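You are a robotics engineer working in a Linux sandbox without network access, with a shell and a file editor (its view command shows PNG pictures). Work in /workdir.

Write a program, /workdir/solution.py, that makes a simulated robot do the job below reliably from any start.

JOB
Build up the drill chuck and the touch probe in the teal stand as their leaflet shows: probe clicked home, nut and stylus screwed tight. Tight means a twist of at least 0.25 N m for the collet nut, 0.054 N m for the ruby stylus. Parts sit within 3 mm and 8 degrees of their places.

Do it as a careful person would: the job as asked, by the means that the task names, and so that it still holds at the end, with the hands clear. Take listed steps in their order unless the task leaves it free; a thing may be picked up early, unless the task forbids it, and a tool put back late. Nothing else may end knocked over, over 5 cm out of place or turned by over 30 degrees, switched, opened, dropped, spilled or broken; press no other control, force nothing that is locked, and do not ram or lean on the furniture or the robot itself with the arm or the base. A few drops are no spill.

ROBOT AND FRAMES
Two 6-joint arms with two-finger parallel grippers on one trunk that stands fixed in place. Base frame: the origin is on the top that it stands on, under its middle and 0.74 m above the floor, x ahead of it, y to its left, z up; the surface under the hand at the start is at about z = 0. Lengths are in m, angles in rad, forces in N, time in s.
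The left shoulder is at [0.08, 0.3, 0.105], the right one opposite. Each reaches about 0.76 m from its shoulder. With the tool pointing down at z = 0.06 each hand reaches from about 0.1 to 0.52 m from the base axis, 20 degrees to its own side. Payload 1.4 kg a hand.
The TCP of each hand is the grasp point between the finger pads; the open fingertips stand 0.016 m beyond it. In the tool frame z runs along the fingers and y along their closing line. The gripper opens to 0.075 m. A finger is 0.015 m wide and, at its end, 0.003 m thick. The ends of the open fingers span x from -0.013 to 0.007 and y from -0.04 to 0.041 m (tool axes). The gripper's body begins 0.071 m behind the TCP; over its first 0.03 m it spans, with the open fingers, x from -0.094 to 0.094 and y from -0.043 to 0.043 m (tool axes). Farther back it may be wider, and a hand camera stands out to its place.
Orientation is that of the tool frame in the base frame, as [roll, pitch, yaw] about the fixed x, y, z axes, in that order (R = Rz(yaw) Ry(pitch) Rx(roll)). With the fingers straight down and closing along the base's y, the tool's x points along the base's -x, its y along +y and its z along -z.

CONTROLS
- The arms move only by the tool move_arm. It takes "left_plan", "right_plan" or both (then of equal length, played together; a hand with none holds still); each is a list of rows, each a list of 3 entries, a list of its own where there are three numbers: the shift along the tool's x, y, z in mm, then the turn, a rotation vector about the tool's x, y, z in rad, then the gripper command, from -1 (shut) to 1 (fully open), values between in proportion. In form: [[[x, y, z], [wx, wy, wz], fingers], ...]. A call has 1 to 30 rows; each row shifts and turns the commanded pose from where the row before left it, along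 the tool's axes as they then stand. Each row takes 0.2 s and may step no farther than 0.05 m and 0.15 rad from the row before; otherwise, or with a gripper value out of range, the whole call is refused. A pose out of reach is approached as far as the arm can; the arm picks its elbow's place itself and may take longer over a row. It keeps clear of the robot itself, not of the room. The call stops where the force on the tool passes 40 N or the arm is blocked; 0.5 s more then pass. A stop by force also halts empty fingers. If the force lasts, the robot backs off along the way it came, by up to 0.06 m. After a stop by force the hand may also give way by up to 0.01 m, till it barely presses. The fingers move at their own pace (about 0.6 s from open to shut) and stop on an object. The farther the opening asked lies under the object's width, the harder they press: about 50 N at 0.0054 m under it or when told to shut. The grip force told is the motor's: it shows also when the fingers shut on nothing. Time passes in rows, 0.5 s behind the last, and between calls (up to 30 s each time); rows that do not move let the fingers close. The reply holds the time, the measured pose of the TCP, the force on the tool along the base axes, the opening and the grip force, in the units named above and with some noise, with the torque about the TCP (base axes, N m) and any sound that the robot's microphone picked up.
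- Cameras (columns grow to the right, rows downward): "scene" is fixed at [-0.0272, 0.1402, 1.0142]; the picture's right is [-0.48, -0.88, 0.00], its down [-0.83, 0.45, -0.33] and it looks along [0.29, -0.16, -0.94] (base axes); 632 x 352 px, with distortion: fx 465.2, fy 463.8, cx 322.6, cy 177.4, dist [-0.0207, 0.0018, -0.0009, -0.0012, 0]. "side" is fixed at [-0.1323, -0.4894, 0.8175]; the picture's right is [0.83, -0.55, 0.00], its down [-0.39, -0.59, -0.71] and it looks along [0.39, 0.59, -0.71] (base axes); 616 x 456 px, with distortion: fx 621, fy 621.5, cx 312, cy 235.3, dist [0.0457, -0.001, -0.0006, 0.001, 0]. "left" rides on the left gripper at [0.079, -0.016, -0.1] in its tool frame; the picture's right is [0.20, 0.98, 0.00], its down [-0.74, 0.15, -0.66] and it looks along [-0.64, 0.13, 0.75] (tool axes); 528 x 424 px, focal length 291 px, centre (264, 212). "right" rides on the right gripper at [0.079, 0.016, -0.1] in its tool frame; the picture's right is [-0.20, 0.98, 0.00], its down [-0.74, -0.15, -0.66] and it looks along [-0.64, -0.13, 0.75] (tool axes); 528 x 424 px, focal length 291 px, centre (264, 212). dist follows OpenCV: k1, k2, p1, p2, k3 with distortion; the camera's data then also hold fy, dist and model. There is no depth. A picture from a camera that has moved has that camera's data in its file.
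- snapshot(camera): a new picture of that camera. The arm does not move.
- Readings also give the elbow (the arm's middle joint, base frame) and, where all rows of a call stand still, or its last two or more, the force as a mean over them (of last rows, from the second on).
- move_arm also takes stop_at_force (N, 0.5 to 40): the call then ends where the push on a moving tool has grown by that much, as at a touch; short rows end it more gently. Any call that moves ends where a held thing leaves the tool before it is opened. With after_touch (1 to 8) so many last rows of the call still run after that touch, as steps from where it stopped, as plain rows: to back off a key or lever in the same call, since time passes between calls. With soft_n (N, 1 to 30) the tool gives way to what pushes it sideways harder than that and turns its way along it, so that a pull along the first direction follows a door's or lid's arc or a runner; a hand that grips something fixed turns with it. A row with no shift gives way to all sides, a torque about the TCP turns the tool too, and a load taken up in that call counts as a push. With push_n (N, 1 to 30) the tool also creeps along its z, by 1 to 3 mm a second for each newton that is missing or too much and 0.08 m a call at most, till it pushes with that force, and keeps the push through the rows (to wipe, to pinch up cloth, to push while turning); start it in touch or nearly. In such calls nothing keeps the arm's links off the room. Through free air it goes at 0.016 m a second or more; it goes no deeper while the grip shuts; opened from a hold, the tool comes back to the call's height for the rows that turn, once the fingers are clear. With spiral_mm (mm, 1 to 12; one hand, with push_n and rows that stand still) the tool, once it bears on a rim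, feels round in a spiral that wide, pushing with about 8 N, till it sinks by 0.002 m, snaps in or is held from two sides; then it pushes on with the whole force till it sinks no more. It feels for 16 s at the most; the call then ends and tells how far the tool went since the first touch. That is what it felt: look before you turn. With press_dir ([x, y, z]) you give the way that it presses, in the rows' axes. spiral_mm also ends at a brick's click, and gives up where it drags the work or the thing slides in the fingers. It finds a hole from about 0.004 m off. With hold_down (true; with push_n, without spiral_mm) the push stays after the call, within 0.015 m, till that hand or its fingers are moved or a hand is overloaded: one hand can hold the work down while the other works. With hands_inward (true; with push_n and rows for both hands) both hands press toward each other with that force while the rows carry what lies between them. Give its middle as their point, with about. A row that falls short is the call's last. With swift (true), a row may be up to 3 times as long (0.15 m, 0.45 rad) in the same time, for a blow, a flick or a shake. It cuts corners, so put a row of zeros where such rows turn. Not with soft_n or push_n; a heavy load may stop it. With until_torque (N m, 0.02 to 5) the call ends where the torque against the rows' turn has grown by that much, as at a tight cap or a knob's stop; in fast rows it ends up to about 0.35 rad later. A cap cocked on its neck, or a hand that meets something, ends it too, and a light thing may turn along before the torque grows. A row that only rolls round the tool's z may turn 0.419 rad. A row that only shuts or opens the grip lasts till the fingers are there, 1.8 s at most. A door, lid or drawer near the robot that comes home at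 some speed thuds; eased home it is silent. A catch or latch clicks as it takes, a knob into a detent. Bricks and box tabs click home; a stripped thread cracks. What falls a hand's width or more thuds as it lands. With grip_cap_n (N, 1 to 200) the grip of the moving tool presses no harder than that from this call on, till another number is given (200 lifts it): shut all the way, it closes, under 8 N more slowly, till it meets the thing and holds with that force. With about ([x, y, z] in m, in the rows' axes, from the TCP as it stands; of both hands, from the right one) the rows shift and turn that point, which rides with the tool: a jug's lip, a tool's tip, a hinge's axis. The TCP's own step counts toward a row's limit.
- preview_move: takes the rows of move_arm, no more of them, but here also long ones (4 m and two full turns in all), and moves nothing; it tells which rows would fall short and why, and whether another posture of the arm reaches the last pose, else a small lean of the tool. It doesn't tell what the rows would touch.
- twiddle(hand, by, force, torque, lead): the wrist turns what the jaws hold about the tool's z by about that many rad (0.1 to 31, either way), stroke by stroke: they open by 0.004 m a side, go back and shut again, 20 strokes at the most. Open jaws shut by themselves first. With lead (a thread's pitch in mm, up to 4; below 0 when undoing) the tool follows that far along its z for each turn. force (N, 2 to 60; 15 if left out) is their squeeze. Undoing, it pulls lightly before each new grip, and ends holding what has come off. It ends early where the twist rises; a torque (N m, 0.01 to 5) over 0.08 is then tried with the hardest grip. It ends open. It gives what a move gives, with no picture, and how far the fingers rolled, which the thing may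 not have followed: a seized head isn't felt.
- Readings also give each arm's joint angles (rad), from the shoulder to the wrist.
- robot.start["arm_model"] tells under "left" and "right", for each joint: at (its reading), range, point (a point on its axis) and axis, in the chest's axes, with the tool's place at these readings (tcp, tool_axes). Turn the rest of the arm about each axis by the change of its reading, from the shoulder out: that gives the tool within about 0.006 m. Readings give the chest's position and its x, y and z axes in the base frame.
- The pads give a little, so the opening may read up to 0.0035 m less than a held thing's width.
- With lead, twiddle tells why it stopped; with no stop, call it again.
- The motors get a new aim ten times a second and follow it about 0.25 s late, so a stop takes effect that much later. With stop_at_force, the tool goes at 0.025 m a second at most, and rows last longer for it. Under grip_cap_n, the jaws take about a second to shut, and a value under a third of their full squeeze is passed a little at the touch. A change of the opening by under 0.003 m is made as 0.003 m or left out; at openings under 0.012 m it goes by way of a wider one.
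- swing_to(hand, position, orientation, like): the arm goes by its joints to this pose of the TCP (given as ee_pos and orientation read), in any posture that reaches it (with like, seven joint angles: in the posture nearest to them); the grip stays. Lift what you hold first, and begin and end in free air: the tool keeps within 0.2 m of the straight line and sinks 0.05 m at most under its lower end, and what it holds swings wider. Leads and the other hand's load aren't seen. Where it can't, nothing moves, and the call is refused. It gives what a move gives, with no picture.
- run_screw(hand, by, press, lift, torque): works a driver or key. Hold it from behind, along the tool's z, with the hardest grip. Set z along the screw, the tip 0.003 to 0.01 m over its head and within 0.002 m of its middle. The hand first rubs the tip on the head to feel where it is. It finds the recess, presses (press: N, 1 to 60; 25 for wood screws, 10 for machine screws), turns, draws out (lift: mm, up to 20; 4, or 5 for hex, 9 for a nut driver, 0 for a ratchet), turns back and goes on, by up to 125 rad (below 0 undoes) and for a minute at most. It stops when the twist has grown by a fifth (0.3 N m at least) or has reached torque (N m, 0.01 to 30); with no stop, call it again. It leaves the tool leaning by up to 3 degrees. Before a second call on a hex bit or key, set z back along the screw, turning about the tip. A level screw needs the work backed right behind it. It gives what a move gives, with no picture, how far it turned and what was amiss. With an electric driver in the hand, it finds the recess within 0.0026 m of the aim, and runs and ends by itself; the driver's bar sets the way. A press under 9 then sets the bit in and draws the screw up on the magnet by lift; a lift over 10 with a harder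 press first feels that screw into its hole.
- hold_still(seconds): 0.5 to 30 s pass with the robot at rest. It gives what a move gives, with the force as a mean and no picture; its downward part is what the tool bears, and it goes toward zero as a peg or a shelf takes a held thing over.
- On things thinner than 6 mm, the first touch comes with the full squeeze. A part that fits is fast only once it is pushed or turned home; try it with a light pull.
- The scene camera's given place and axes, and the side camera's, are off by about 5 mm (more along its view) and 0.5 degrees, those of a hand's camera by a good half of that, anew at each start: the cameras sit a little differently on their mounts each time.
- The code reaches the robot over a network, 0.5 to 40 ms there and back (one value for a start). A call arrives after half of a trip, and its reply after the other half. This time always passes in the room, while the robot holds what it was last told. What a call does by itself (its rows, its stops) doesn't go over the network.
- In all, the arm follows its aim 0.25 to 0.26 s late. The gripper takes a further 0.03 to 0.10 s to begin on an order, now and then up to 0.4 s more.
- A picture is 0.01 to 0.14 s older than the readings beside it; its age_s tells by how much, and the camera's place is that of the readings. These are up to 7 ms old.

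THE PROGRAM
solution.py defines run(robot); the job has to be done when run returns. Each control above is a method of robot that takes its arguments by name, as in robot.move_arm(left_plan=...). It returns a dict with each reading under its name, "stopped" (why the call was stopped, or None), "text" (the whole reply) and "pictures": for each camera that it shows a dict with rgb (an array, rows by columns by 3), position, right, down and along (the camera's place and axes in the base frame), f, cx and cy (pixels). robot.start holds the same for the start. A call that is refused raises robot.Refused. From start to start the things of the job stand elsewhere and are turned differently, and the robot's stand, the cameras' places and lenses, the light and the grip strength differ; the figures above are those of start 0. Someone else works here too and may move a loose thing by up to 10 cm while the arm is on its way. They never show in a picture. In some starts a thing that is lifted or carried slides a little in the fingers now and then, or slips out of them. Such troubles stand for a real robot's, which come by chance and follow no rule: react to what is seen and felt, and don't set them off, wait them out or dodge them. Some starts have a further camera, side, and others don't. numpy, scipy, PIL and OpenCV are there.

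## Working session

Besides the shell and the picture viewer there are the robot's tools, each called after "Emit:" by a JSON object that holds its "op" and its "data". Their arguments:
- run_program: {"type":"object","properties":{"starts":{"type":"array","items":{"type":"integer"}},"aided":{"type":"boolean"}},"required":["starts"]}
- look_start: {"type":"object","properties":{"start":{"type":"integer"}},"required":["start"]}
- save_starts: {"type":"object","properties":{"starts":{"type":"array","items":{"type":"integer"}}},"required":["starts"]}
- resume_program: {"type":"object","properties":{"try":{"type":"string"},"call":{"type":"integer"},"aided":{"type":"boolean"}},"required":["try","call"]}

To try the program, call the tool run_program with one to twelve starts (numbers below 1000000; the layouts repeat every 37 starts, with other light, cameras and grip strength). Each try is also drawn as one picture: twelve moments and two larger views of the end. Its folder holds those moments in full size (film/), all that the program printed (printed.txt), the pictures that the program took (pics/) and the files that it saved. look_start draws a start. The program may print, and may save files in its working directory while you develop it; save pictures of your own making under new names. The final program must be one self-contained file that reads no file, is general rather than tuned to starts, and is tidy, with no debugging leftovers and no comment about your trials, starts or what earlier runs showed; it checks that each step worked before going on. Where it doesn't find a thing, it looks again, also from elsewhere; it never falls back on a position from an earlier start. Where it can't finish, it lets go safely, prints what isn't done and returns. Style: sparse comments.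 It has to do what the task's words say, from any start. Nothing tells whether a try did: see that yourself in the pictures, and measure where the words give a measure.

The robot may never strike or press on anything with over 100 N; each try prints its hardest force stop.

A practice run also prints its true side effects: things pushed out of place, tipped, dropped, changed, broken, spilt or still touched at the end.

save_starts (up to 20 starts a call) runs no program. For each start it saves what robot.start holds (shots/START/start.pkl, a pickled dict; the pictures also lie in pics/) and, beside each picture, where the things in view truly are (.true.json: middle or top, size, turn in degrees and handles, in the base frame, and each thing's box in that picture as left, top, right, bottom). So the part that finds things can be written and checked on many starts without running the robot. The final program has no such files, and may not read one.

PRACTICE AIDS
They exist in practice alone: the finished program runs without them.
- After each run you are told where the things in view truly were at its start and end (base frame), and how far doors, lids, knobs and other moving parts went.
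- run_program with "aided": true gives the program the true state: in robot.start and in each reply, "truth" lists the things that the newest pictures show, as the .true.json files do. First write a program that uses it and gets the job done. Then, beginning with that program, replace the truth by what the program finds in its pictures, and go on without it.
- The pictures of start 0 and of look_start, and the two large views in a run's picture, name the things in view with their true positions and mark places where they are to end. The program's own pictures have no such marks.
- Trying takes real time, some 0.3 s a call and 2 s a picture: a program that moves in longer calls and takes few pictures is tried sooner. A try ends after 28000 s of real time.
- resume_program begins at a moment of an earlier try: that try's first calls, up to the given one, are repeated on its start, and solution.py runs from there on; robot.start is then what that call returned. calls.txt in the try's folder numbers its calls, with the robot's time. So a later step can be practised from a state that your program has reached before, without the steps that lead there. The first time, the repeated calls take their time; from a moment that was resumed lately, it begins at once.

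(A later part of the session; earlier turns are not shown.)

```bash
cd /workdir; ls; ls dev runs; ls runs/007_start9 runs/007_start9/pics
```

```text
dev
pics
runs
shots
solution.py
start0
tmp
dev:
D.pkl
G.pkl
G2.pkl
armfit.py
armfit2.py
closeups.py
crop.py
e1.py
e2.py
e3.py
exp_head.py
geo_fix.py
geo_fix2.py
geo_parts.py
kin.py
kin0.py
kinlib.py
mkD.py
mont.py
vis0.py

runs:
003_start14
004_start0
005_start0
005_start4
005_start7
005_start9
006_start0
006_start7
006_start9
007_start9
runs/007_start9:
calls.txt
film
film.png
log.pkl
pics
printed.txt
solution.py

runs/007_start9/pics:
000_left.json
000_left.png
000_right.json
000_right.png
000_scene.json
000_scene.png
000_side.json
000_side.png
011_right.json
011_right.png
015_right.json
015_right.png
016_side.json
016_side.png
017_scene.json
017_scene.png
020_right.json
020_right.png
023_right.json
023_right.png
027_right.json
027_right.png
028_side.json
028_side.png
029_scene.json
029_scene.png
032_right.json
032_right.png
035_right.json
035_right.png
039_right.json
039_right.png
040_side.json
040_side.png
041_scene.json
041_scene.png
044_right.json
044_right.png
049_right.json
049_right.png
052_right.json
052_right.png
053_side.json
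053_side.png
054_scene.json
054_scene.png
057_right.json
057_right.png
060_right.json
060_right.png
064_right.json
064_right.png
065_side.json
065_side.png
066_scene.json
066_scene.png
069_right.json
069_right.png
072_right.json
072_right.png
076_right.json
076_right.png
077_side.json
077_side.png
078_scene.json
078_scene.png
081_right.json
081_right.png
```

```bash
cd /workdir; cat dev/kinlib.py dev/exp_head.py dev/e3.py
```

```text
import numpy as np
from scipy.spatial.transform import Rotation as Rot
PI=np.pi
def rv(v): return Rot.from_rotvec(v).as_matrix()
def rx(a): c,s=np.cos(a),np.sin(a); return np.array([[1,0,0],[0,c,-s],[0,s,c]])
def ry(a): c,s=np.cos(a),np.sin(a); return np.array([[c,0,s],[0,1,0],[-s,0,c]])
def rz(a): c,s=np.cos(a),np.sin(a); return np.array([[c,-s,0],[s,c,0],[0,0,1]])
DOWN=np.diag([-1.,1,-1])
LO=np.array([-2.583,-1.536,0.035,-1.536,0.035,-2.059]);HI=np.array([3.019,2.059,3.054,1.536,3.107,2.059])
def fk(side,q):
    s=1 if side=='right' else -1
    base=np.array([0.06,-0.3*s,0.105])
    R=rz(s*q[0]); p=base+R@[0.02,0,0]
    R=R@ry(q[1]); p=p+R@[0,0,0.264]
    R=R@ry(q[2]-PI/2); p=p+R@[0.245,0,0.06]
    R=R@ry(q[3]-PI/2); p=p+R@[0,0,-0.074]
    R=R@rx(-s*(q[4]-PI/2))
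    R=R@rz(-s*q[5]); p=p+R@[-0.044,0,-0.1663]
    return p,R@DOWN
def ik(side,p,R):
    s=1 if side=='right' else -1
    base=np.array([0.06,-0.3*s,0.105])
    H=R@DOWN
    w=p-H@[-0.044,0,-0.1663]-base
    out=[]
    a=np.arctan2(w[1],w[0]); r=np.hypot(w[0],w[1])
    M=rz(-a)@H
    b=-np.arcsin(np.clip(M[1,2],-1,1)); th=np.arctan2(M[0,2],M[2,2]); g=np.arctan2(M[1,0],M[1,1])
    u=r-0.02+0.074*np.sin(th); v=w[2]+0.074*np.cos(th)
    L1=0.264;L2=np.hypot(0.245,0.06);d=np.hypot(u,v)
    c=(d*d-L1*L1-L2*L2)/(2*L1*L2)
    if abs(c)>1: return None
    e=np.arccos(c); q1=np.arctan2(u,v)-np.arctan2(L2*np.sin(e),L1+L2*np.cos(e))
    q2=e+np.arctan2(0.06,0.245)
    q3=th-q1-(q2-PI/2)+PI/2
    return np.array([s*a,q1,q2,q3,PI/2-s*b,-s*g])
def margin(q): return -1 if q is None else min((q-LO).min(),(HI-q).min())
import pickle, time, os
class Log:
    def __init__(s,robot): s.r=robot; s.log=[('start',{},robot.start)]; s.last=robot.start; s.start=robot.start; s.Refused=robot.Refused
    def __getattr__(s,n):
        def f(**k):
            r=getattr(s.r,n)(**k); s.log.append((n,k,r))
            if 'left_ee_pos' in r: s.last=r
            return r
        return f
    def save(s):
        out=[]
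        for n,k,r in s.log:
            r=dict(r); r['pictures']={a:dict(b) for a,b in dict(r.get('pictures',{})).items()}; out.append((n,k,r))
        pickle.dump(out,open('log.pkl','wb'))
def pose(r,side): return np.array(r[side+'_ee_pos']),Rot.from_euler('xyz',r[side+'_orientation']).as_matrix()
def joints(r,side): return np.array(r[side+'_joint angles'])[[0,1,3,4,5,6]]
def rows_to(p0,R0,p1,R1,g,step=0.03,astep=0.12):
    w=Rot.from_matrix(R0.T@R1).as_rotvec()
    n=max(1,int(np.ceil(max(np.linalg.norm(p1-p0)/step,np.linalg.norm(w)/astep))))
    rows=[];R=R0
    for i in range(n):
        rows.append([list(R.T@(p1-p0)/n*1000),list(w/n),g]);R=R@rv(w/n)
    return rows
CAMP={'left':np.array([0.079,-0.016,-0.1]),'right':np.array([0.079,0.016,-0.1])}
CAMA={'left':np.array([-0.64,0.13,0.75]),'right':np.array([-0.64,-0.13,0.75])}
HP=np.array([[x,y,z] for x,z,w in [(0,0.016,0.042),(-0.1,-0.07,0.06),(0.02,-0.07,0.06),(0.11,-0.09,0.04),(0.11,-0.13,0.04),(-0.1,-0.17,0.04),(-0.044,-0.25,0.04)] for y in (-w,w)])
def clear(side,q):
    p,R=fk(side,q); P=p+HP@R.T
    if (P[:,2]<0.115).any(): return False
    if (P[:,0]>0.39+0.55*P[:,2]).any(): return False
    if (np.hypot(P[:,0],P[:,1])<0.09).any(): return False
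    return True
def jrows(side,q0,q1,g):
    n=1
    while True:
        T=[fk(side,q0+(q1-q0)*i/n) for i in range(n+1)]
        rows=[[list(A[1].T@(B[0]-A[0])*1000),list(Rot.from_matrix(A[1].T@B[1]).as_rotvec()),g] for A,B in zip(T,T[1:])]
        if max(np.linalg.norm(x[0]) for x in rows)<45 and max(np.linalg.norm(x[1]) for x in rows)<0.14: return rows
        n+=1
def run(robot):
    np.set_printoptions(precision=4,suppress=True,linewidth=200)
    r=Log(robot); rng=np.random.default_rng(int(robot.start['pictures']['scene']['position'][2]*1e4))
    dy=[t for t in robot.start['truth'] if t['name']=='twist drill'][0]['centre'][1]
    Q={s:ik(s,*pose(r.last,s)) for s in('left','right')}
    def go(side,q,g=1):
        rows=jrows(side,Q[side],q,g)
        for i in range(0,len(rows),30): a=r.move_arm(**{side+'_plan':rows[i:i+30]})
        Q[side]=q; p,R=pose(a,side); e=(p-fk(side,q)[0])*1000
        if np.linalg.norm(e)>5: print('off',e,a['stopped'],q); Q[side]=ik(side,p,R)
    try:
        park={s:ik(s,np.array([0.25,0.42*k,0.26]),rz(0.5*k)@ry(-0.6)@DOWN) for s,k in(('left',1),('right',-1))}
        for s in Q:
            go(s,ik(s,np.array([0.35,0.3 if s=='left' else -0.3,0.2]),ry(-0.4)@DOWN)); go(s,park[s])

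        def look(side,tgt,dirn,dist):
            best=None
            for roll in np.arange(0,6.28,0.1):
                aim=CAMA[side]+np.array([0.3,0,0.25]);aim/=np.linalg.norm(aim)
                R=rv(np.array(dirn)*roll)@Rot.align_vectors([dirn],[aim])[0].as_matrix()
                q=ik(side,tgt-R@aim*dist-R@CAMP[side],R)
                if margin(q)>0.05 and (best is None or margin(q)>margin(best)): best=q
            return best
        pl=np.array([0.27,0.02,0.2])
        ql=ik('left',pl,rz(-0.9)@ry(-0.5)@DOWN);go('left',ql)
        p,R=fk('left',ql);tgt=p+R@[-0.02,0,-0.05]
        for dirn in([0.35,0.93,-0.1],[0.0,0.9,-0.43]):
            dirn=np.array(dirn)/np.linalg.norm(dirn);q=look('right',tgt,dirn,0.3);print(q)
            if q is None: continue
            go('right',q)
            for j6 in(-2,-1.5,-1,-0.5,0,0.5,1,1.5,2):
                q=ql.copy();q[5]=j6;go('left',q,1);r.hold_still(seconds=.5);r.snapshot(camera='right')
                if j6 in(-1.5,0,1.5): r.snapshot(camera='side');r.snapshot(camera='scene')
    finally:
        r.save()
```

```bash
cd /workdir; cat dev/vis0.py dev/geo_fix.py
```

```text
import cv2, numpy as np, pickle, glob, json, sys
sys.path.insert(0,'/workdir/dev')
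from kin import *
np.set_printoptions(precision=4,suppress=True,linewidth=200)
def unit(v): return v/np.maximum(np.linalg.norm(v,axis=-1,keepdims=True),1e-12)
class View:
    def __init__(s,pic):
        s.rgb=pic['rgb']; s.img=cv2.GaussianBlur(s.rgb.astype(np.float32),(0,0),0.6)
        s.p=np.array(pic['position'],float); s.R=Rot.from_matrix(np.column_stack([pic['right'],pic['down'],pic['along']])).as_matrix()
        s.f=np.array([pic['f'],pic.get('fy',pic['f'])]); s.c=np.array([pic['cx'],pic['cy']])-0.5
        s.dist=pic.get('dist'); s.mask=np.ones(s.rgb.shape[:2],bool)
    def project(s,P,p=None,R=None):
        C=(P-(s.p if p is None else p))@(s.R if R is None else R)
        x=C[...,:2]/np.maximum(C[...,2:],1e-3)
        if s.dist is not None:
            k1,k2,p1,p2,k3=s.dist; r2=np.minimum((x*x).sum(-1,keepdims=True),4); xy=x[...,:1]*x[...,1:]
            x=x*(1+r2*(k1+r2*(k2+r2*k3)))+2*xy*[p1,p2]+(r2+2*x*x)*[p2,p1]
        return x*s.f+s.c
    def sees(s,u,m=3):
        h,w=s.mask.shape; ok=(u[:,0]>m)&(u[:,0]<w-1-m)&(u[:,1]>m)&(u[:,1]<h-1-m)
        i=np.rint(np.clip(u,0,[w-1,h-1])).astype(int); return ok&s.mask[i[:,1],i[:,0]]
def line(a,b,n):
    a,b=np.array(a,float),np.array(b,float); t=((np.arange(n)+.5)/n)[:,None]
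    return np.hstack([a+(b-a)*t,np.tile(unit(b-a),(n,1))])
def circle(c,r,n):
    a=(np.arange(n)+.5)*2*PI/n
    return np.column_stack([c[0]+r*np.cos(a),c[1]+r*np.sin(a),a*0+c[2],-np.sin(a),np.cos(a),a*0])
def rect(x,y,z,n=(8,8),c=(0,0)):
    P=[(c[0]-x,c[1]-y,z),(c[0]+x,c[1]-y,z),(c[0]+x,c[1]+y,z),(c[0]-x,c[1]+y,z)]
    return np.vstack([line(P[i],P[(i+1)%4],n[i%2]) for i in range(4)])
def posts(x,y,z0,z1,n): return np.vstack([line((a*x,b*y,z0),(a*x,b*y,z1),n) for a in(-1,1) for b in(-1,1)])
def hidden(P,eye,boxes,cones):
    d=eye-P; out=np.zeros(len(P),bool); d=np.where(np.abs(d)<1e-9,1e-9,d)
    for lo,hi in boxes:
        a=(np.array(lo)+3e-4-P)/d;b=(np.array(hi)-3e-4-P)/d
        out|=np.maximum(np.minimum(a,b).max(1),0)<np.minimum(np.maximum(a,b).min(1),1)
    for cx,cy,z0,z1,r0,r1 in cones:
        a=(z0+2e-4-P[:,2])/d[:,2];b=(z1-2e-4-P[:,2])/d[:,2]
        t0=np.maximum(np.minimum(a,b),0);t1=np.minimum(np.maximum(a,b),1)
        k=(r1-r0)/(z1-z0); x=P[:,0]-cx;y=P[:,1]-cy;r=r0-2e-4+k*(P[:,2]-z0);dr=k*d[:,2]
        A=d[:,0]**2+d[:,1]**2-dr*dr;B=x*d[:,0]+y*d[:,1]-r*dr;C=x*x+y*y-r*r
        f=lambda t:(A*t+2*B)*t+C
        out|=(t0<t1)&(np.minimum(np.minimum(f(t0),f(t1)),f(np.clip(-B/np.where(A>1e-12,A,1e-12),t0,t1)))<0)
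    return out
def normals(v,E):
    u=v.project(E[:,:3]); t=unit(v.project(E[:,:3]+1e-4*E[:,3:6])-u)
    return u,np.column_stack([-t[:,1],t[:,0]])
def search(v,u,n,L,floor=3.):
    s=np.arange(-L-1.5,L+1.6,0.5); t=np.column_stack([n[:,1],-n[:,0]])
    prof=0
    for k in(-1.2,0,1.2):
        xy=((u+k*t)[:,None]+s[None,:,None]*n[:,None]).astype(np.float32)
        prof=prof+cv2.remap(v.img,xy[...,0],xy[...,1],cv2.INTER_CUBIC,borderMode=cv2.BORDER_REPLICATE)/3
    g=np.linalg.norm(prof[:,2:]-prof[:,:-2],axis=2); s=s[2:-2]
    m=g[:,1:-1]; peak=(m>=g[:,:-2])&(m>g[:,2:])
    sc=peak*np.sqrt(m)*np.exp(-0.5*(s/(0.7*L))**2); j=sc.argmax(1); i=np.arange(len(u))
    a,b,c=g[i,j],g[i,j+1],g[i,j+2]
    off=s[j]+0.25*(a-c)/np.minimum(a-2*b+c,-1e-6)
    w=np.where(sc[i,j]>0,np.clip((b-floor)/(3*floor),0,1),0)
    return np.where(w>0,off,0),w
def orient_maps(v,blur):
    gx=cv2.Sobel(v.img,cv2.CV_32F,1,0)/8;gy=cv2.Sobel(v.img,cv2.CV_32F,0,1)/8
    M=[]
    for a in np.arange(8)*PI/8:
        c,s=np.float32(np.cos(a)),np.float32(np.sin(a))
        g=np.linalg.norm(gx*c+gy*s,axis=2);o=np.linalg.norm(gy*c-gx*s,axis=2)
        m=np.maximum(g-1.5*o-1,0); m=m/(m+4)*v.mask
        m=m.astype(np.float32); M.append(cv2.GaussianBlur(m,(0,0),blur)-cv2.GaussianBlur(m,(0,0),6)*0.7)
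    return np.array(M)
def coarse(v,u,n,reach=44,rolls=np.arange(-.12,.121,.02),scales=(0.96,1,1.04)):
    M=orient_maps(v,1.5); pad=reach+80; M=np.pad(M,((0,0),(pad,pad),(pad,pad)))
    c=u.mean(0); best=(-1e9,None)
    for a in rolls:
      for k in scales:
        Q=np.array([[np.cos(a),-np.sin(a)],[np.sin(a),np.cos(a)]])
        w=(u-c)@Q.T*k+c; b=np.rint((np.arctan2(n[:,1],n[:,0])+a)/(PI/8)).astype(int)%8
        i=np.rint(w).astype(int)+pad; acc=0
        for (x,y),bb in zip(i,b): acc=acc+M[bb,y-reach:y+reach+1:2,x-reach:x+reach+1:2]
        j=np.unravel_index(acc.argmax(),acc.shape)
        if acc[j]>best[0]: best=(acc[j],w+np.array([j[1],j[0]])*2-reach)
    return best[0]/len(u),best[1]
HANDMASK=np.array([(186,142),(197,150),(195,190),(160,360),(262,368),(275,335),(320,335),(326,190),(345,172),(362,180),(390,220),(470,300),(505,385),(480,424),(40,424),(2,308),(25,272),(140,182)])
def handmask(v,side):
    P=HANDMASK.copy()
    if side=='right': P[:,0]=527-P[:,0]
    m=np.zeros(v.mask.shape,np.uint8);cv2.fillPoly(m,[P],1)
    m=cv2.dilate(m,np.ones((17,17),np.uint8)); m[355:]=1; v.mask=m==0
def draw(v,u,name=None,sc=2,col=(0,0,255),im=None):
    if im is None: im=cv2.resize(np.ascontiguousarray(v.rgb[...,::-1]),None,fx=sc,fy=sc,interpolation=cv2.INTER_CUBIC)
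    for x,y in u: cv2.circle(im,(int(round(((x+.5)*sc-.5)*16)),int(round(((y+.5)*sc-.5)*16))),16,col,-1,cv2.LINE_AA,4)
    if name: cv2.imwrite(name,im)
    return im
from vis0 import *
from scipy.optimize import least_squares
G=dict(tx=.255,ty=.209,hx=.031,hy=.078,hz=.074,bx=.042,by=.092,bz=.005,sy=.0465,ro=.025,ri=.016,rz=.079,
 lx=.026,ly=.0465,lz=.05,lh=.009,
 gx=.263,gy=.381,ghx=.073,ghy=.028,ghz=.074,gbx=.085,gby=.033,gbz=.003,gs=.041,gro=.024,gri=.016,grz=.079,
 px=.258,py=.031,phx=.088,phy=.054,pz=.02,h1x=.197,h1y=.061,h1r=.0125,h2x=.32,h2y=.031,h2r=.011)
def model(g,dy):
    E=[];B=[];C=[]
    def add(e,c): e=e.copy();e[:,:3]+=c;E.append(e)
    c=np.array([g['tx'],g['ty']+dy,0])
    add(rect(g['hx'],g['hy'],g['hz'],(10,24)),c);add(rect(g['hx'],g['hy'],g['bz'],(5,12)),c);add(posts(g['hx'],g['hy'],g['bz'],g['hz'],8),c)
    add(rect(g['bx'],g['by'],g['bz'],(10,20)),c);add(rect(g['bx'],g['by'],0,(5,10)),c)
    B+=[(c-[g['hx'],g['hy'],0],c+[g['hx'],g['hy'],g['hz']]),(c-[g['bx'],g['by'],0],c+[g['bx'],g['by'],g['bz']])]
    for k in(-1,1):
        s=c+[0,k*g['sy'],0]
        add(circle((0,0,g['rz']),g['ro'],24),s);add(circle((0,0,g['hz']),g['ro'],24),s);add(circle((0,0,g['rz']),g['ri'],20),s)
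        C.append((s[0],s[1],g['hz'],g['rz'],g['ro'],g['ro']))
        for j in(-1,1): B.append((s+[-.009,j*.021-.0065,g['rz']-.001],s+[.009,j*.021+.0065,g['rz']+.010]))
        x=-g['hx'];y0=k*g['ly']-g['lx'];y1=y0+2*g['lx'];z0=g['lz']-g['lh'];z1=z0+2*g['lh']
        for a,b,n in(((x,y0,z0),(x,y1,z0),8),((x,y0,z1),(x,y1,z1),8),((x,y0,z0),(x,y0,z1),3),((x,y1,z0),(x,y1,z1),3)): add(line(a,b,n),c)
    c=np.array([g['gx'],g['gy']+dy,0])
    add(rect(g['ghx'],g['ghy'],g['ghz'],(20,8)),c);add(posts(g['ghx'],g['ghy'],g['gbz'],g['ghz'],8),c);add(rect(g['gbx'],g['gby'],g['gbz'],(16,8)),c)
    B+=[(c-[g['ghx'],g['ghy'],0],c+[g['ghx'],g['ghy'],g['ghz']])]
    for k in(-1,1):
        s=c+[k*g['gs'],0,0]
        add(circle((0,0,g['grz']),g['gro'],20),s);add(circle((0,0,g['ghz']),g['gro'],20),s);add(circle((0,0,g['grz']),g['gri'],16),s)
        C.append((s[0],s[1],g['ghz'],g['grz'],g['gro'],g['gro']))
    c=np.array([g['px'],g['py']+dy,0])
    add(rect(g['phx'],g['phy'],g['pz'],(24,14)),c);add(rect(g['phx'],g['phy'],0,(12,7)),c)
    B+=[(c-[g['phx'],g['phy'],0],c+[g['phx'],g['phy'],g['pz']])]
    for h in('h1','h2'): add(circle((0,0,g['pz']),g[h+'r'],12),[g[h+'x'],g[h+'y']+dy,0])
    return np.vstack(E),B,C
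def vis(v,E,B,C):
    u,n=normals(v,E); return np.flatnonzero(v.sees(u)&((E[:,:3]-v.p)@v.R[:,2]>0.03)&~hidden(E[:,:3],v.p,B,C))
def jac(v,P,n):
    u=v.project(P);J=[]
    for k in range(6):
        d=np.zeros(6);d[k]=1e-5
        J.append((v.project(P,v.p+d[:3],rv(d[3:])@v.R)-u)/1e-5)
    J=np.stack(J,-1)
    return J if n is None else np.einsum('nij,ni->nj',J,n)
def step(v,d): v.p=v.p+d[:3];v.R=rv(d[3:])@v.R
def refine(v,M,Ls=(6,4,3,3,2),prior=np.array([.01]*3+[.05]*3)):
    for L in Ls:
        i=vis(v,*M);E=M[0][i]
        if len(i)<30: return 0,0,9
        u,n=normals(v,E);o,w=search(v,u,n,L);J=jac(v,E[:,:3],n);d=np.zeros(6)
        for it in range(6):
            W=w/(1+((o-J@d)/(L/4))**2)**2
            d=np.linalg.solve(J.T@(J*W[:,None])+np.diag(1/prior**2),J.T@(W*o))
        step(v,d)
    r=o-J@d; good=(w>0.3)&(np.abs(r)<1)
    return len(i),good.mean(),np.sqrt((r[good]**2).mean())
def locate(v,M):
    i=vis(v,*M)
    if len(i)<60: return 0,0,9
    E=M[0][i[::2]];u,n=normals(v,E);sc,w=coarse(v,u,n)
    for it in range(3):
        J=jac(v,E[:,:3],None).reshape(-1,6);step(v,np.linalg.solve(J.T@J+np.diag(1/np.array([.001]*3+[.05]*3)**2),J.T@(w-v.project(E[:,:3])).ravel()))
    return refine(v,M)
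def load(run):
    L=pickle.load(open(run+'/log.pkl','rb'));out=[]
    dy=[t for t in L[0][2]['truth'] if t['name']=='twist drill'][0]['centre'][1];last=L[0][2];prev=last
    for k,(n,a,r) in enumerate(L):
        if 'left_ee_pos' in r: prev=last;last=r
        if n=='snapshot' and a['camera'] in('left','right'):
            s=a['camera'];v=View(r['pictures'][s]);handmask(v,s);v.side=s;v.dy=dy;v.name=f'{run}:{k}';v.run=run;v.k=k
            v.q=np.array(last[s+'_joint angles'])[[0,1,3,4,5,6]];v.qprev=np.array(prev[s+'_joint angles'])[[0,1,3,4,5,6]];v.read=last;v.p0=v.p.copy();v.R0=v.R.copy();v.truth=r.get('truth')
            if last[s+'_opening']>0.07: out.append(v)
    return out
def ba(V,G,keys,L):
    n=len(keys);H=np.zeros((n,n));b=np.zeros(n);store=[]
    E0=model(G,0)[0];dE=[]
    for k in keys: g=dict(G);g[k]+=1e-5;dE.append((model(g,0)[0]-E0)[:,:3])
    for v in V:
        M=model(G,v.dy);i=vis(v,*M);E=M[0][i];u,nn=normals(v,E);o,w=search(v,u,nn,L);J=jac(v,E[:,:3],nn)
        K=np.column_stack([((v.project(E[:,:3]+d[i])-u)*nn).sum(1)/1e-5 for d in dE]);W=w/(1+(o/(L/3))**2)**2
        A=J.T@(J*W[:,None])+np.diag(1/np.array([.01]*3+[.05]*3)**2);Cc=J.T@(K*W[:,None]);Ai=np.linalg.inv(A)
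        H+=K.T@(K*W[:,None])-Cc.T@Ai@Cc;b+=K.T@(W*o)-Cc.T@Ai@(J.T@(W*o));store.append((Ai,Cc,J.T@(W*o)))
    x=np.linalg.solve(H+np.eye(n)/.002**2,b)
    for k,d in zip(keys,x): G[k]+=d
    for v,(Ai,Cc,e) in zip(V,store): step(v,Ai@(e-Cc@x))
if __name__=='__main__':
    V=load('runs/005_start0')+load('runs/005_start9')
    for v in V: v.fit=locate(v,model(G,v.dy))
    print([(v.fit[0],round(v.fit[1],2)) for v in V[::4]])
    good=[v for v in V if v.fit[0]>150 and v.fit[1]>0.35];print(len(good),len(V))
    keys=[k for k in G if k not in('tx','ty','pz')]
    for L in(8,8,8,6,6,6,5,5,4,4,4,3,3,3): ba(good,G,keys,L)
    print({k:round(float(x),4) for k,x in G.items()})
    for v in good: v.fit=refine(v,model(G,v.dy))
    print([(v.fit[0],round(v.fit[1],2),round(v.fit[2],2)) for v in good[::4]])
    ims=[draw(v,v.project(model(G,v.dy)[0][vis(v,*model(G,v.dy))][:,:3])) for v in good[::len(good)//4][:4]]
    cv2.imwrite('tmp/l.png',np.vstack([np.hstack([i[:700] for i in ims[:2]]),np.hstack([i[:700] for i in ims[2:]])]))
    pickle.dump(G,open('dev/G.pkl','wb'))
```

```bash
cd /workdir; cat dev/mkD.py dev/armfit2.py dev/geo_parts.py dev/mont.py dev/crop.py; python dev/mont.py tmp/m.png 4 0.8 $(ls runs/007_start9/pics/0[1-9]*_right.png | head -12)
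```

```text
from geo_fix import *
G=dict(tx=.257,ty=.2105,hx=.032,hy=.080,hz=.072,bx=.0412,by=.0945,bz=.007,sy=.0472,ro=.024,ri=.016,rz=.080,
 lx=.0222,ly=.0472,lz=.0443,lh=.0084,gx=.267,gy=.3863,ghx=.075,ghy=.0302,ghz=.0717,gbx=.088,gby=.036,gbz=.0045,gs=.0422,gro=.024,gri=.0165,grz=.078,
 px=.2622,py=.0297,phx=.09,phy=.055,pz=.0197,h1x=.199,h1y=.0598,h1r=.0114,h2x=.3235,h2y=.0297,h2r=.0105)
if __name__=='__main__':
  D=[]
  for run in sys.argv[1:]:
    for v in load(run):
        f=locate(v,model(G,v.dy))
        if f[0]<150 or f[1]<0.7: continue
        M=model(G,v.dy);E=M[0][vis(v,*M)];u,n=normals(v,E);o,w=search(v,u,n,2);J=jac(v,E[:,:3],n);W=w/(1+(o/.6)**2)**2
        D.append(dict(run=v.run,k=v.k,side=v.side,q=v.q,qprev=v.qprev,p=v.p,R=v.R,p0=v.p0,R0=v.R0,H=J.T@(J*W[:,None]),read={a:b for a,b in v.read.items() if a not in('pictures','text','truth')},fit=f))
  for a,b in zip(D,D[1:]): b['qprev']=a['q'] if a['side']==b['side'] else b['q']
  pickle.dump(D,open('dev/D.pkl','wb'));print(len(D))
from armfit import *
def moments(F):
    M=np.zeros((6,3))
    for k,m,c in MASS:
        c=F[k][0]+F[k][1]@c
        for j in range(k+1): M[j]+=np.cross(c-F[j][0],[0,0,-9.81*m])
    return M
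def feats(d):
    F=chain(d['side'],d['qq']);M=moments(F);p,R=cam(d,np.zeros(6),np.zeros(6));q=d['qq']-[0,0,1.57,1.2,1.57,0]
    tw=lambda j,w:np.r_[np.cross(w,p-F[j][0]),w]
    ax=[tw(j,F[j][2]) for j in range(6)];f={}
    f['o']=(ax,.04)
    f['m']=([np.r_[d['tR'][:,i],0,0,0] for i in range(3)],.003)
    f['n']=([np.r_[0,0,0,d['tR'][:,i]] for i in range(3)],.005)
    f['c']=([ax[j]*d['tau'][j] for j in range(1,5)],.02)
    f['b']=([ax[j]*np.tanh(d['tau'][j]/.03) for j in range(1,5)],.01)
    f['d']=([ax[j]*d['dir'][j] for j in range(6)],.01)
    f['s']=([ax[j]*np.sin(q[j]) for j in range(6)],.03)
    f['k']=([ax[j]*(np.cos(q[j])-1) for j in range(6)],.03)
    f['2']=([ax[j]*g(2*q[j]) for j in range(6) for g in(np.sin,np.cos)],.01)
    f['w']=([np.r_[e,0,0,0] for e in np.eye(3)],.005)
    f['W']=([tw(0,e) for e in np.eye(3)[:2]],.02)
    f['g']=([tw(j,F[j][1][:,i]) for j in range(5) for i in range(3) if abs(F[j][1][:,i]@F[j][2])<.5],.01)
    f['l']=([np.r_[F[j][1][:,i],0,0,0] for j in range(5) for i in range(3)],.002)
    f['f']=([tw(j,M[j]-F[j][2]*(M[j]@F[j][2])) for j in range(6)],.02)
    return f
for d in D: d['f']=feats(d)
def fit(DD,use,show=False):
    pr=np.concatenate([[DD[0]['f'][k][1]]*len(DD[0]['f'][k][0]) for k in use])
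    A=[np.array(sum((d['f'][k][0] for k in use),[])).T for d in DD];x=np.zeros(len(pr));w=1
    for it in range(3):
        e=[err(d,x[:6],np.zeros(6))-a[:,6:]@x[6:] for d,a in zip(DD,A)]
        J=np.vstack([d['S']@a for d,a in zip(DD,A)]);r=np.concatenate([d['S']@a for d,a in zip(DD,e)])
        w=1/(1+(r/4)**2) if it else r*0+1
        x=x+np.linalg.solve(J.T@(J*w[:,None])+np.diag(1/pr**2),J.T@(w*r)-x/pr**2)
    e=np.array([err(d,x[:6],np.zeros(6))-a[:,6:]@x[6:] for d,a in zip(DD,A)]);r=np.concatenate([d['S']@a for d,a in zip(DD,e)])
    if show:
        i=0
        for k in use: n=len(DD[0]['f'][k][0]);print('   ',k,(x[i:i+n]*1000).round(1).tolist(),end='');i+=n
        print('\n   res',(e.std(0)*1000).round(2))
    return np.sqrt((r**2).sum()/(len(r)-len(x)*.7)),e
sets=[[d for d in D if d['run']==run and d['side']==s] for run in sorted({d['run'] for d in D}) for s in('left','right')]
if __name__=='__main__':
    use='omn'
    for rnd in range(7):
        res={k:np.mean([fit(S,use+k)[0] for S in sets]) for k in 'cbdsk2wWglf' if k not in use}
        print(use,{k:round(float(v),2) for k,v in res.items()});use+=min(res,key=res.get)
    for S in sets[:4]: fit(S,use[:8],True)
from closeups import *
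# profiles in mm: list of (z,r) expressions; extra circles
HOLD=[('z0','rs0'),('z1','rs1'),('z2','rs1'),('z3','rn'),('zt','rn'),('zt','rt'),('0','rg'),('0','rf'),('za','rf'),('zb','rv'),('zc','rf'),('zf','rf')]
hp=dict(z0=-68,z1=-66,z2=-63,z3=-61,rs0=3,rs1=4.5,rn=3,zt=-48,rt=9,rg=15.9,rf=23,za=7,zb=10.5,zc=14,rv=19.5,zf=20)
SP={'collet chuck':(HOLD+[('zf','rh'),('zh','rh'),('zh','rh2'),('ze','rh2')],[('ze','rb')],dict(hp,rh=15.5,zh=38,rh2=16,ze=50,rb=12.5)),
'probe shank':(HOLD+[('zf','rh'),('ze','rh')],[('ze','rb')],dict(hp,rh=20,ze=36,rb=9)),
'touch probe':([('z0','rs'),('0','rs'),('0','r'),('za','r'),('zb','r'),('zc','r'),('ze','re')],[('ze','rb')],dict(z0=-12,rs=9,r=20,za=10,zb=20,zc=35,ze=45,re=12,rb=2.5)),
'gold collet':([('0','r0'),('za','r1'),('ze','r1')],[('ze','rb')],dict(r0=9,za=27,r1=12,ze=32,rb=7)),
'twist drill':([('0','r'),('za','r'),('zb','r'),('ze','0.3')],[],dict(r=6,za=42,zb=92,ze=96)),
'collet nut':([('0','r'),('za','r'),('ze','re')],[('ze','rb')],dict(r=20.3,za=17,ze=23,re=17,rb=8)),
'ruby stylus':([('-6','2'),('0','2'),('0','r'),('za','r'),('za','rs'),('zb','rs'),('zb+1.5','rr*.8'),('ze-rr','rr'),('ze-1.5','rr*.8'),('ze','1')],[],dict(r=7,za=10,rs=2,zb=51,ze=59,rr=4))}
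def prof(n,g): return [np.array([[eval(a,{},g),eval(b,{},g)] for a,b in L]).reshape(-1,2)/1000 for L in SP[n][:2]]
def ledges(pr,ex,eye):
    E=[circle((0,0,z),r,16) for z,r in np.vstack([pr,ex])]
    rho=np.hypot(*eye[:2]);te=np.arctan2(eye[1],eye[0])
    for (z0,r0),(z1,r1) in zip(pr,pr[1:]):
        c=(r0+(r1-r0)/max(z1-z0,1e-6)*(eye[2]-z0))/rho;ok=abs(c)<1 and z1-z0>2e-3
        for k in(-1,1):
            t=te+k*np.arccos(np.clip(c,-1,1));e=line((r0*np.cos(t),r0*np.sin(t),z0),(r1*np.cos(t),r1*np.sin(t),z1+1e-9),6)
            E.append(e if ok else e*0+[0,0,.005,1,0,0])
    return np.vstack(E)
def cones(pr): return [(0,0,z0,z1,r0,r1) for (z0,r0),(z1,r1) in zip(pr,pr[1:]) if z1-z0>5e-4]
def wedges(n,g,p,R,v):
    pr,ex=prof(n,g);eye=R.T@(v.p-p);E=ledges(pr,ex,eye);return np.hstack([p+E[:,:3]@R.T,E[:,3:]@R.T]),E,eye,pr
def pvis(n,g,p,R,v):
    W,E,eye,pr=wedges(n,g,p,R,v);u=v.project(W[:,:3])
    return np.flatnonzero(v.sees(u)&~hidden(E[:,:3],eye,[],cones(pr))&~hidden(W[:,:3],v.p,*model(G,v.dy)[1:])&(W[:,2]>0)),W
def frame(a): a=unit(np.array(a,float));x=unit(np.cross([0.01,1,0.02],a));return np.column_stack([x,np.cross(a,x),a])
if __name__=='__main__':
  V=list(views());ims=[]
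  for n,(_,_,g) in SP.items():
    pr=prof(n,g)[0];mid=(pr[0,0]+pr[-1,0])/2;O={}
    for run in sorted({v.run for v in V}):
        VV=[v for v in V if v.run==run];t=VV[0].T[n];c=np.array(t['centre'])
        VV=sorted([v for v in VV if len(pvis(n,g,c,np.eye(3),v)[0])>40],key=lambda v:np.linalg.norm(v.p-c))[:25]
        if t['tilt']==0: R=np.eye(3)
        else:
            best=0
            for a in np.radians(t['yaw']+np.arange(0,360,90)):
              for a in a+np.radians([-6,-3,0,3,6]):
                R_=frame([np.cos(a)*np.sin(np.radians(t['tilt'])),np.sin(a)*np.sin(np.radians(t['tilt'])),np.cos(np.radians(t['tilt']))]);sc=0
                for v in VV[:8]:
                    i,W=pvis(n,g,c-R_[:,2]*mid,R_,v)
                    if len(i): u,nn=normals(v,W[i]);o,w=search(v,u,nn,3,8);sc+=(w*np.exp(-o*o/4)).sum()
                if sc>best: best=sc;R=R_
        O[run]=[c-R[:,2]*mid,R,VV]
    keys=list(g);up=t['tilt']==0
    for it,L in enumerate((4,4,3,3,3,2,2,2,2,2)):
        N=len(keys)+5*len(O);H=np.diag(np.r_[[1/(.05 if it<2 else .3)**2]*len(keys),([1/.002**2]*2+[1/(1e-5 if up else .002)**2]+[1/.05**2]*2)*len(O)]);b=np.zeros(N)
        for k,(p,R,VV) in enumerate(O.values()):
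            for v in VV:
                i,W=pvis(n,g,p,R,v)
                if not len(i): continue
                u,nn=normals(v,W[i]);o,w=search(v,u,nn,L);w=w/(1+(o/(L/3))**2)**2;J=np.zeros((len(i),N))
                df=lambda W2,h:((v.project(W2[i,:3])-u)*nn).sum(1)/h
                for j,key in enumerate(keys): J[:,j]=df(wedges(n,dict(g,**{key:g[key]+.001}),p,R,v)[0],.001)
                for j in range(5):
                    d=np.zeros(6);d[j]=1e-5;J[:,len(keys)+5*k+j]=df(d[:3]+p+(W[:,:3]-p)@rv(R@d[3:]).T,1e-5)
                J=np.clip(J,-1e4,1e4);w=w*(np.abs(J[:,:len(keys)]).max(1)<10);H+=J.T@(J*w[:,None]);b+=J.T@(w*o)
        x=np.linalg.solve(H,b)
        for j,key in enumerate(keys): g[key]+=x[j]
        for k,o in enumerate(O.values()): d=x[len(keys)+5*k:][:5];o[0]=o[0]+d[:3];o[1]=o[1]@rv([d[3],d[4],0])
    print(n,{k:round(float(a),1) for k,a in g.items()})
    row=[]
    for p,R,VV in O.values():
        print('   ',((p+R[:,2]*mid-VV[0].T[n]['centre'])*1000).round(1),R[:,2].round(3),VV[0].T[n]['yaw'],VV[0].T[n]['tilt'])
        for v in sorted(VV[:8],key=lambda v:-len(pvis(n,g,p,R,v)[0]))[:2]:
            i,W=pvis(n,g,p,R,v);u=v.project(W[i,:3]);c=((u.max(0)+u.min(0))/2);h=np.ptp(u,axis=0).max()/2+6;sc=140/h
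            M=np.array([[sc,0,140-sc*c[0]],[0,sc,140-sc*c[1]]]);im=cv2.warpAffine(v.rgb[...,::-1].copy(),M,(280,280),flags=cv2.INTER_CUBIC)
            for a in u@M[:,:2].T+M[:,2]: cv2.circle(im,tuple(np.rint(a).astype(int).tolist()),1,(0,0,255),-1)
            row.append(im)
    ims.append(np.hstack(row))
  cv2.imwrite('tmp/l.png',np.vstack(ims))
import sys,cv2,numpy as np,glob,os
# mont.py out cols scale files...
out,cols,sc=sys.argv[1],int(sys.argv[2]),float(sys.argv[3])
ims=[]
for f in sys.argv[4:]:
    im=cv2.imread(f); im=cv2.resize(im,None,fx=sc,fy=sc,interpolation=cv2.INTER_CUBIC if sc>1 else cv2.INTER_AREA)
    cv2.putText(im,os.path.basename(f)[:-4],(4,14),0,0.5,(0,255,255),1); ims.append(im)
h=max(i.shape[0] for i in ims);w=max(i.shape[1] for i in ims)
ims=[cv2.copyMakeBorder(i,0,h-i.shape[0],0,w-i.shape[1],cv2.BORDER_CONSTANT) for i in ims]
while len(ims)%cols: ims.append(ims[0]*0)
cv2.imwrite(out,np.vstack([np.hstack(ims[r:r+cols]) for r in range(0,len(ims),cols)]))
import sys,cv2,numpy as np
# crop.py out file x0 y0 x1 y1 scale [gamma]
out,f=sys.argv[1:3]; x0,y0,x1,y1,s=map(int,sys.argv[3:8]); g=float(sys.argv[8]) if len(sys.argv)>8 else 1
im=cv2.imread(f)[y0:y1,x0:x1]; im=(255*(im/255.)**g).astype(np.uint8)
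im=cv2.resize(im,None,fx=s,fy=s,interpolation=cv2.INTER_CUBIC)
st=20
for x in range((x0//st+1)*st,x1,st):
    X=int((x-x0+.5)*s); cv2.line(im,(X,0),(X,8),(0,255,255),1); cv2.putText(im,str(x),(X-12,20),0,0.4,(0,255,255),1)
for y in range((y0//st+1)*st,y1,st):
    Y=int((y-y0+.5)*s); cv2.line(im,(0,Y),(8,Y),(0,255,255),1); cv2.putText(im,str(y),(10,Y+4),0,0.4,(0,255,255),1)
cv2.imwrite(out,im)
```

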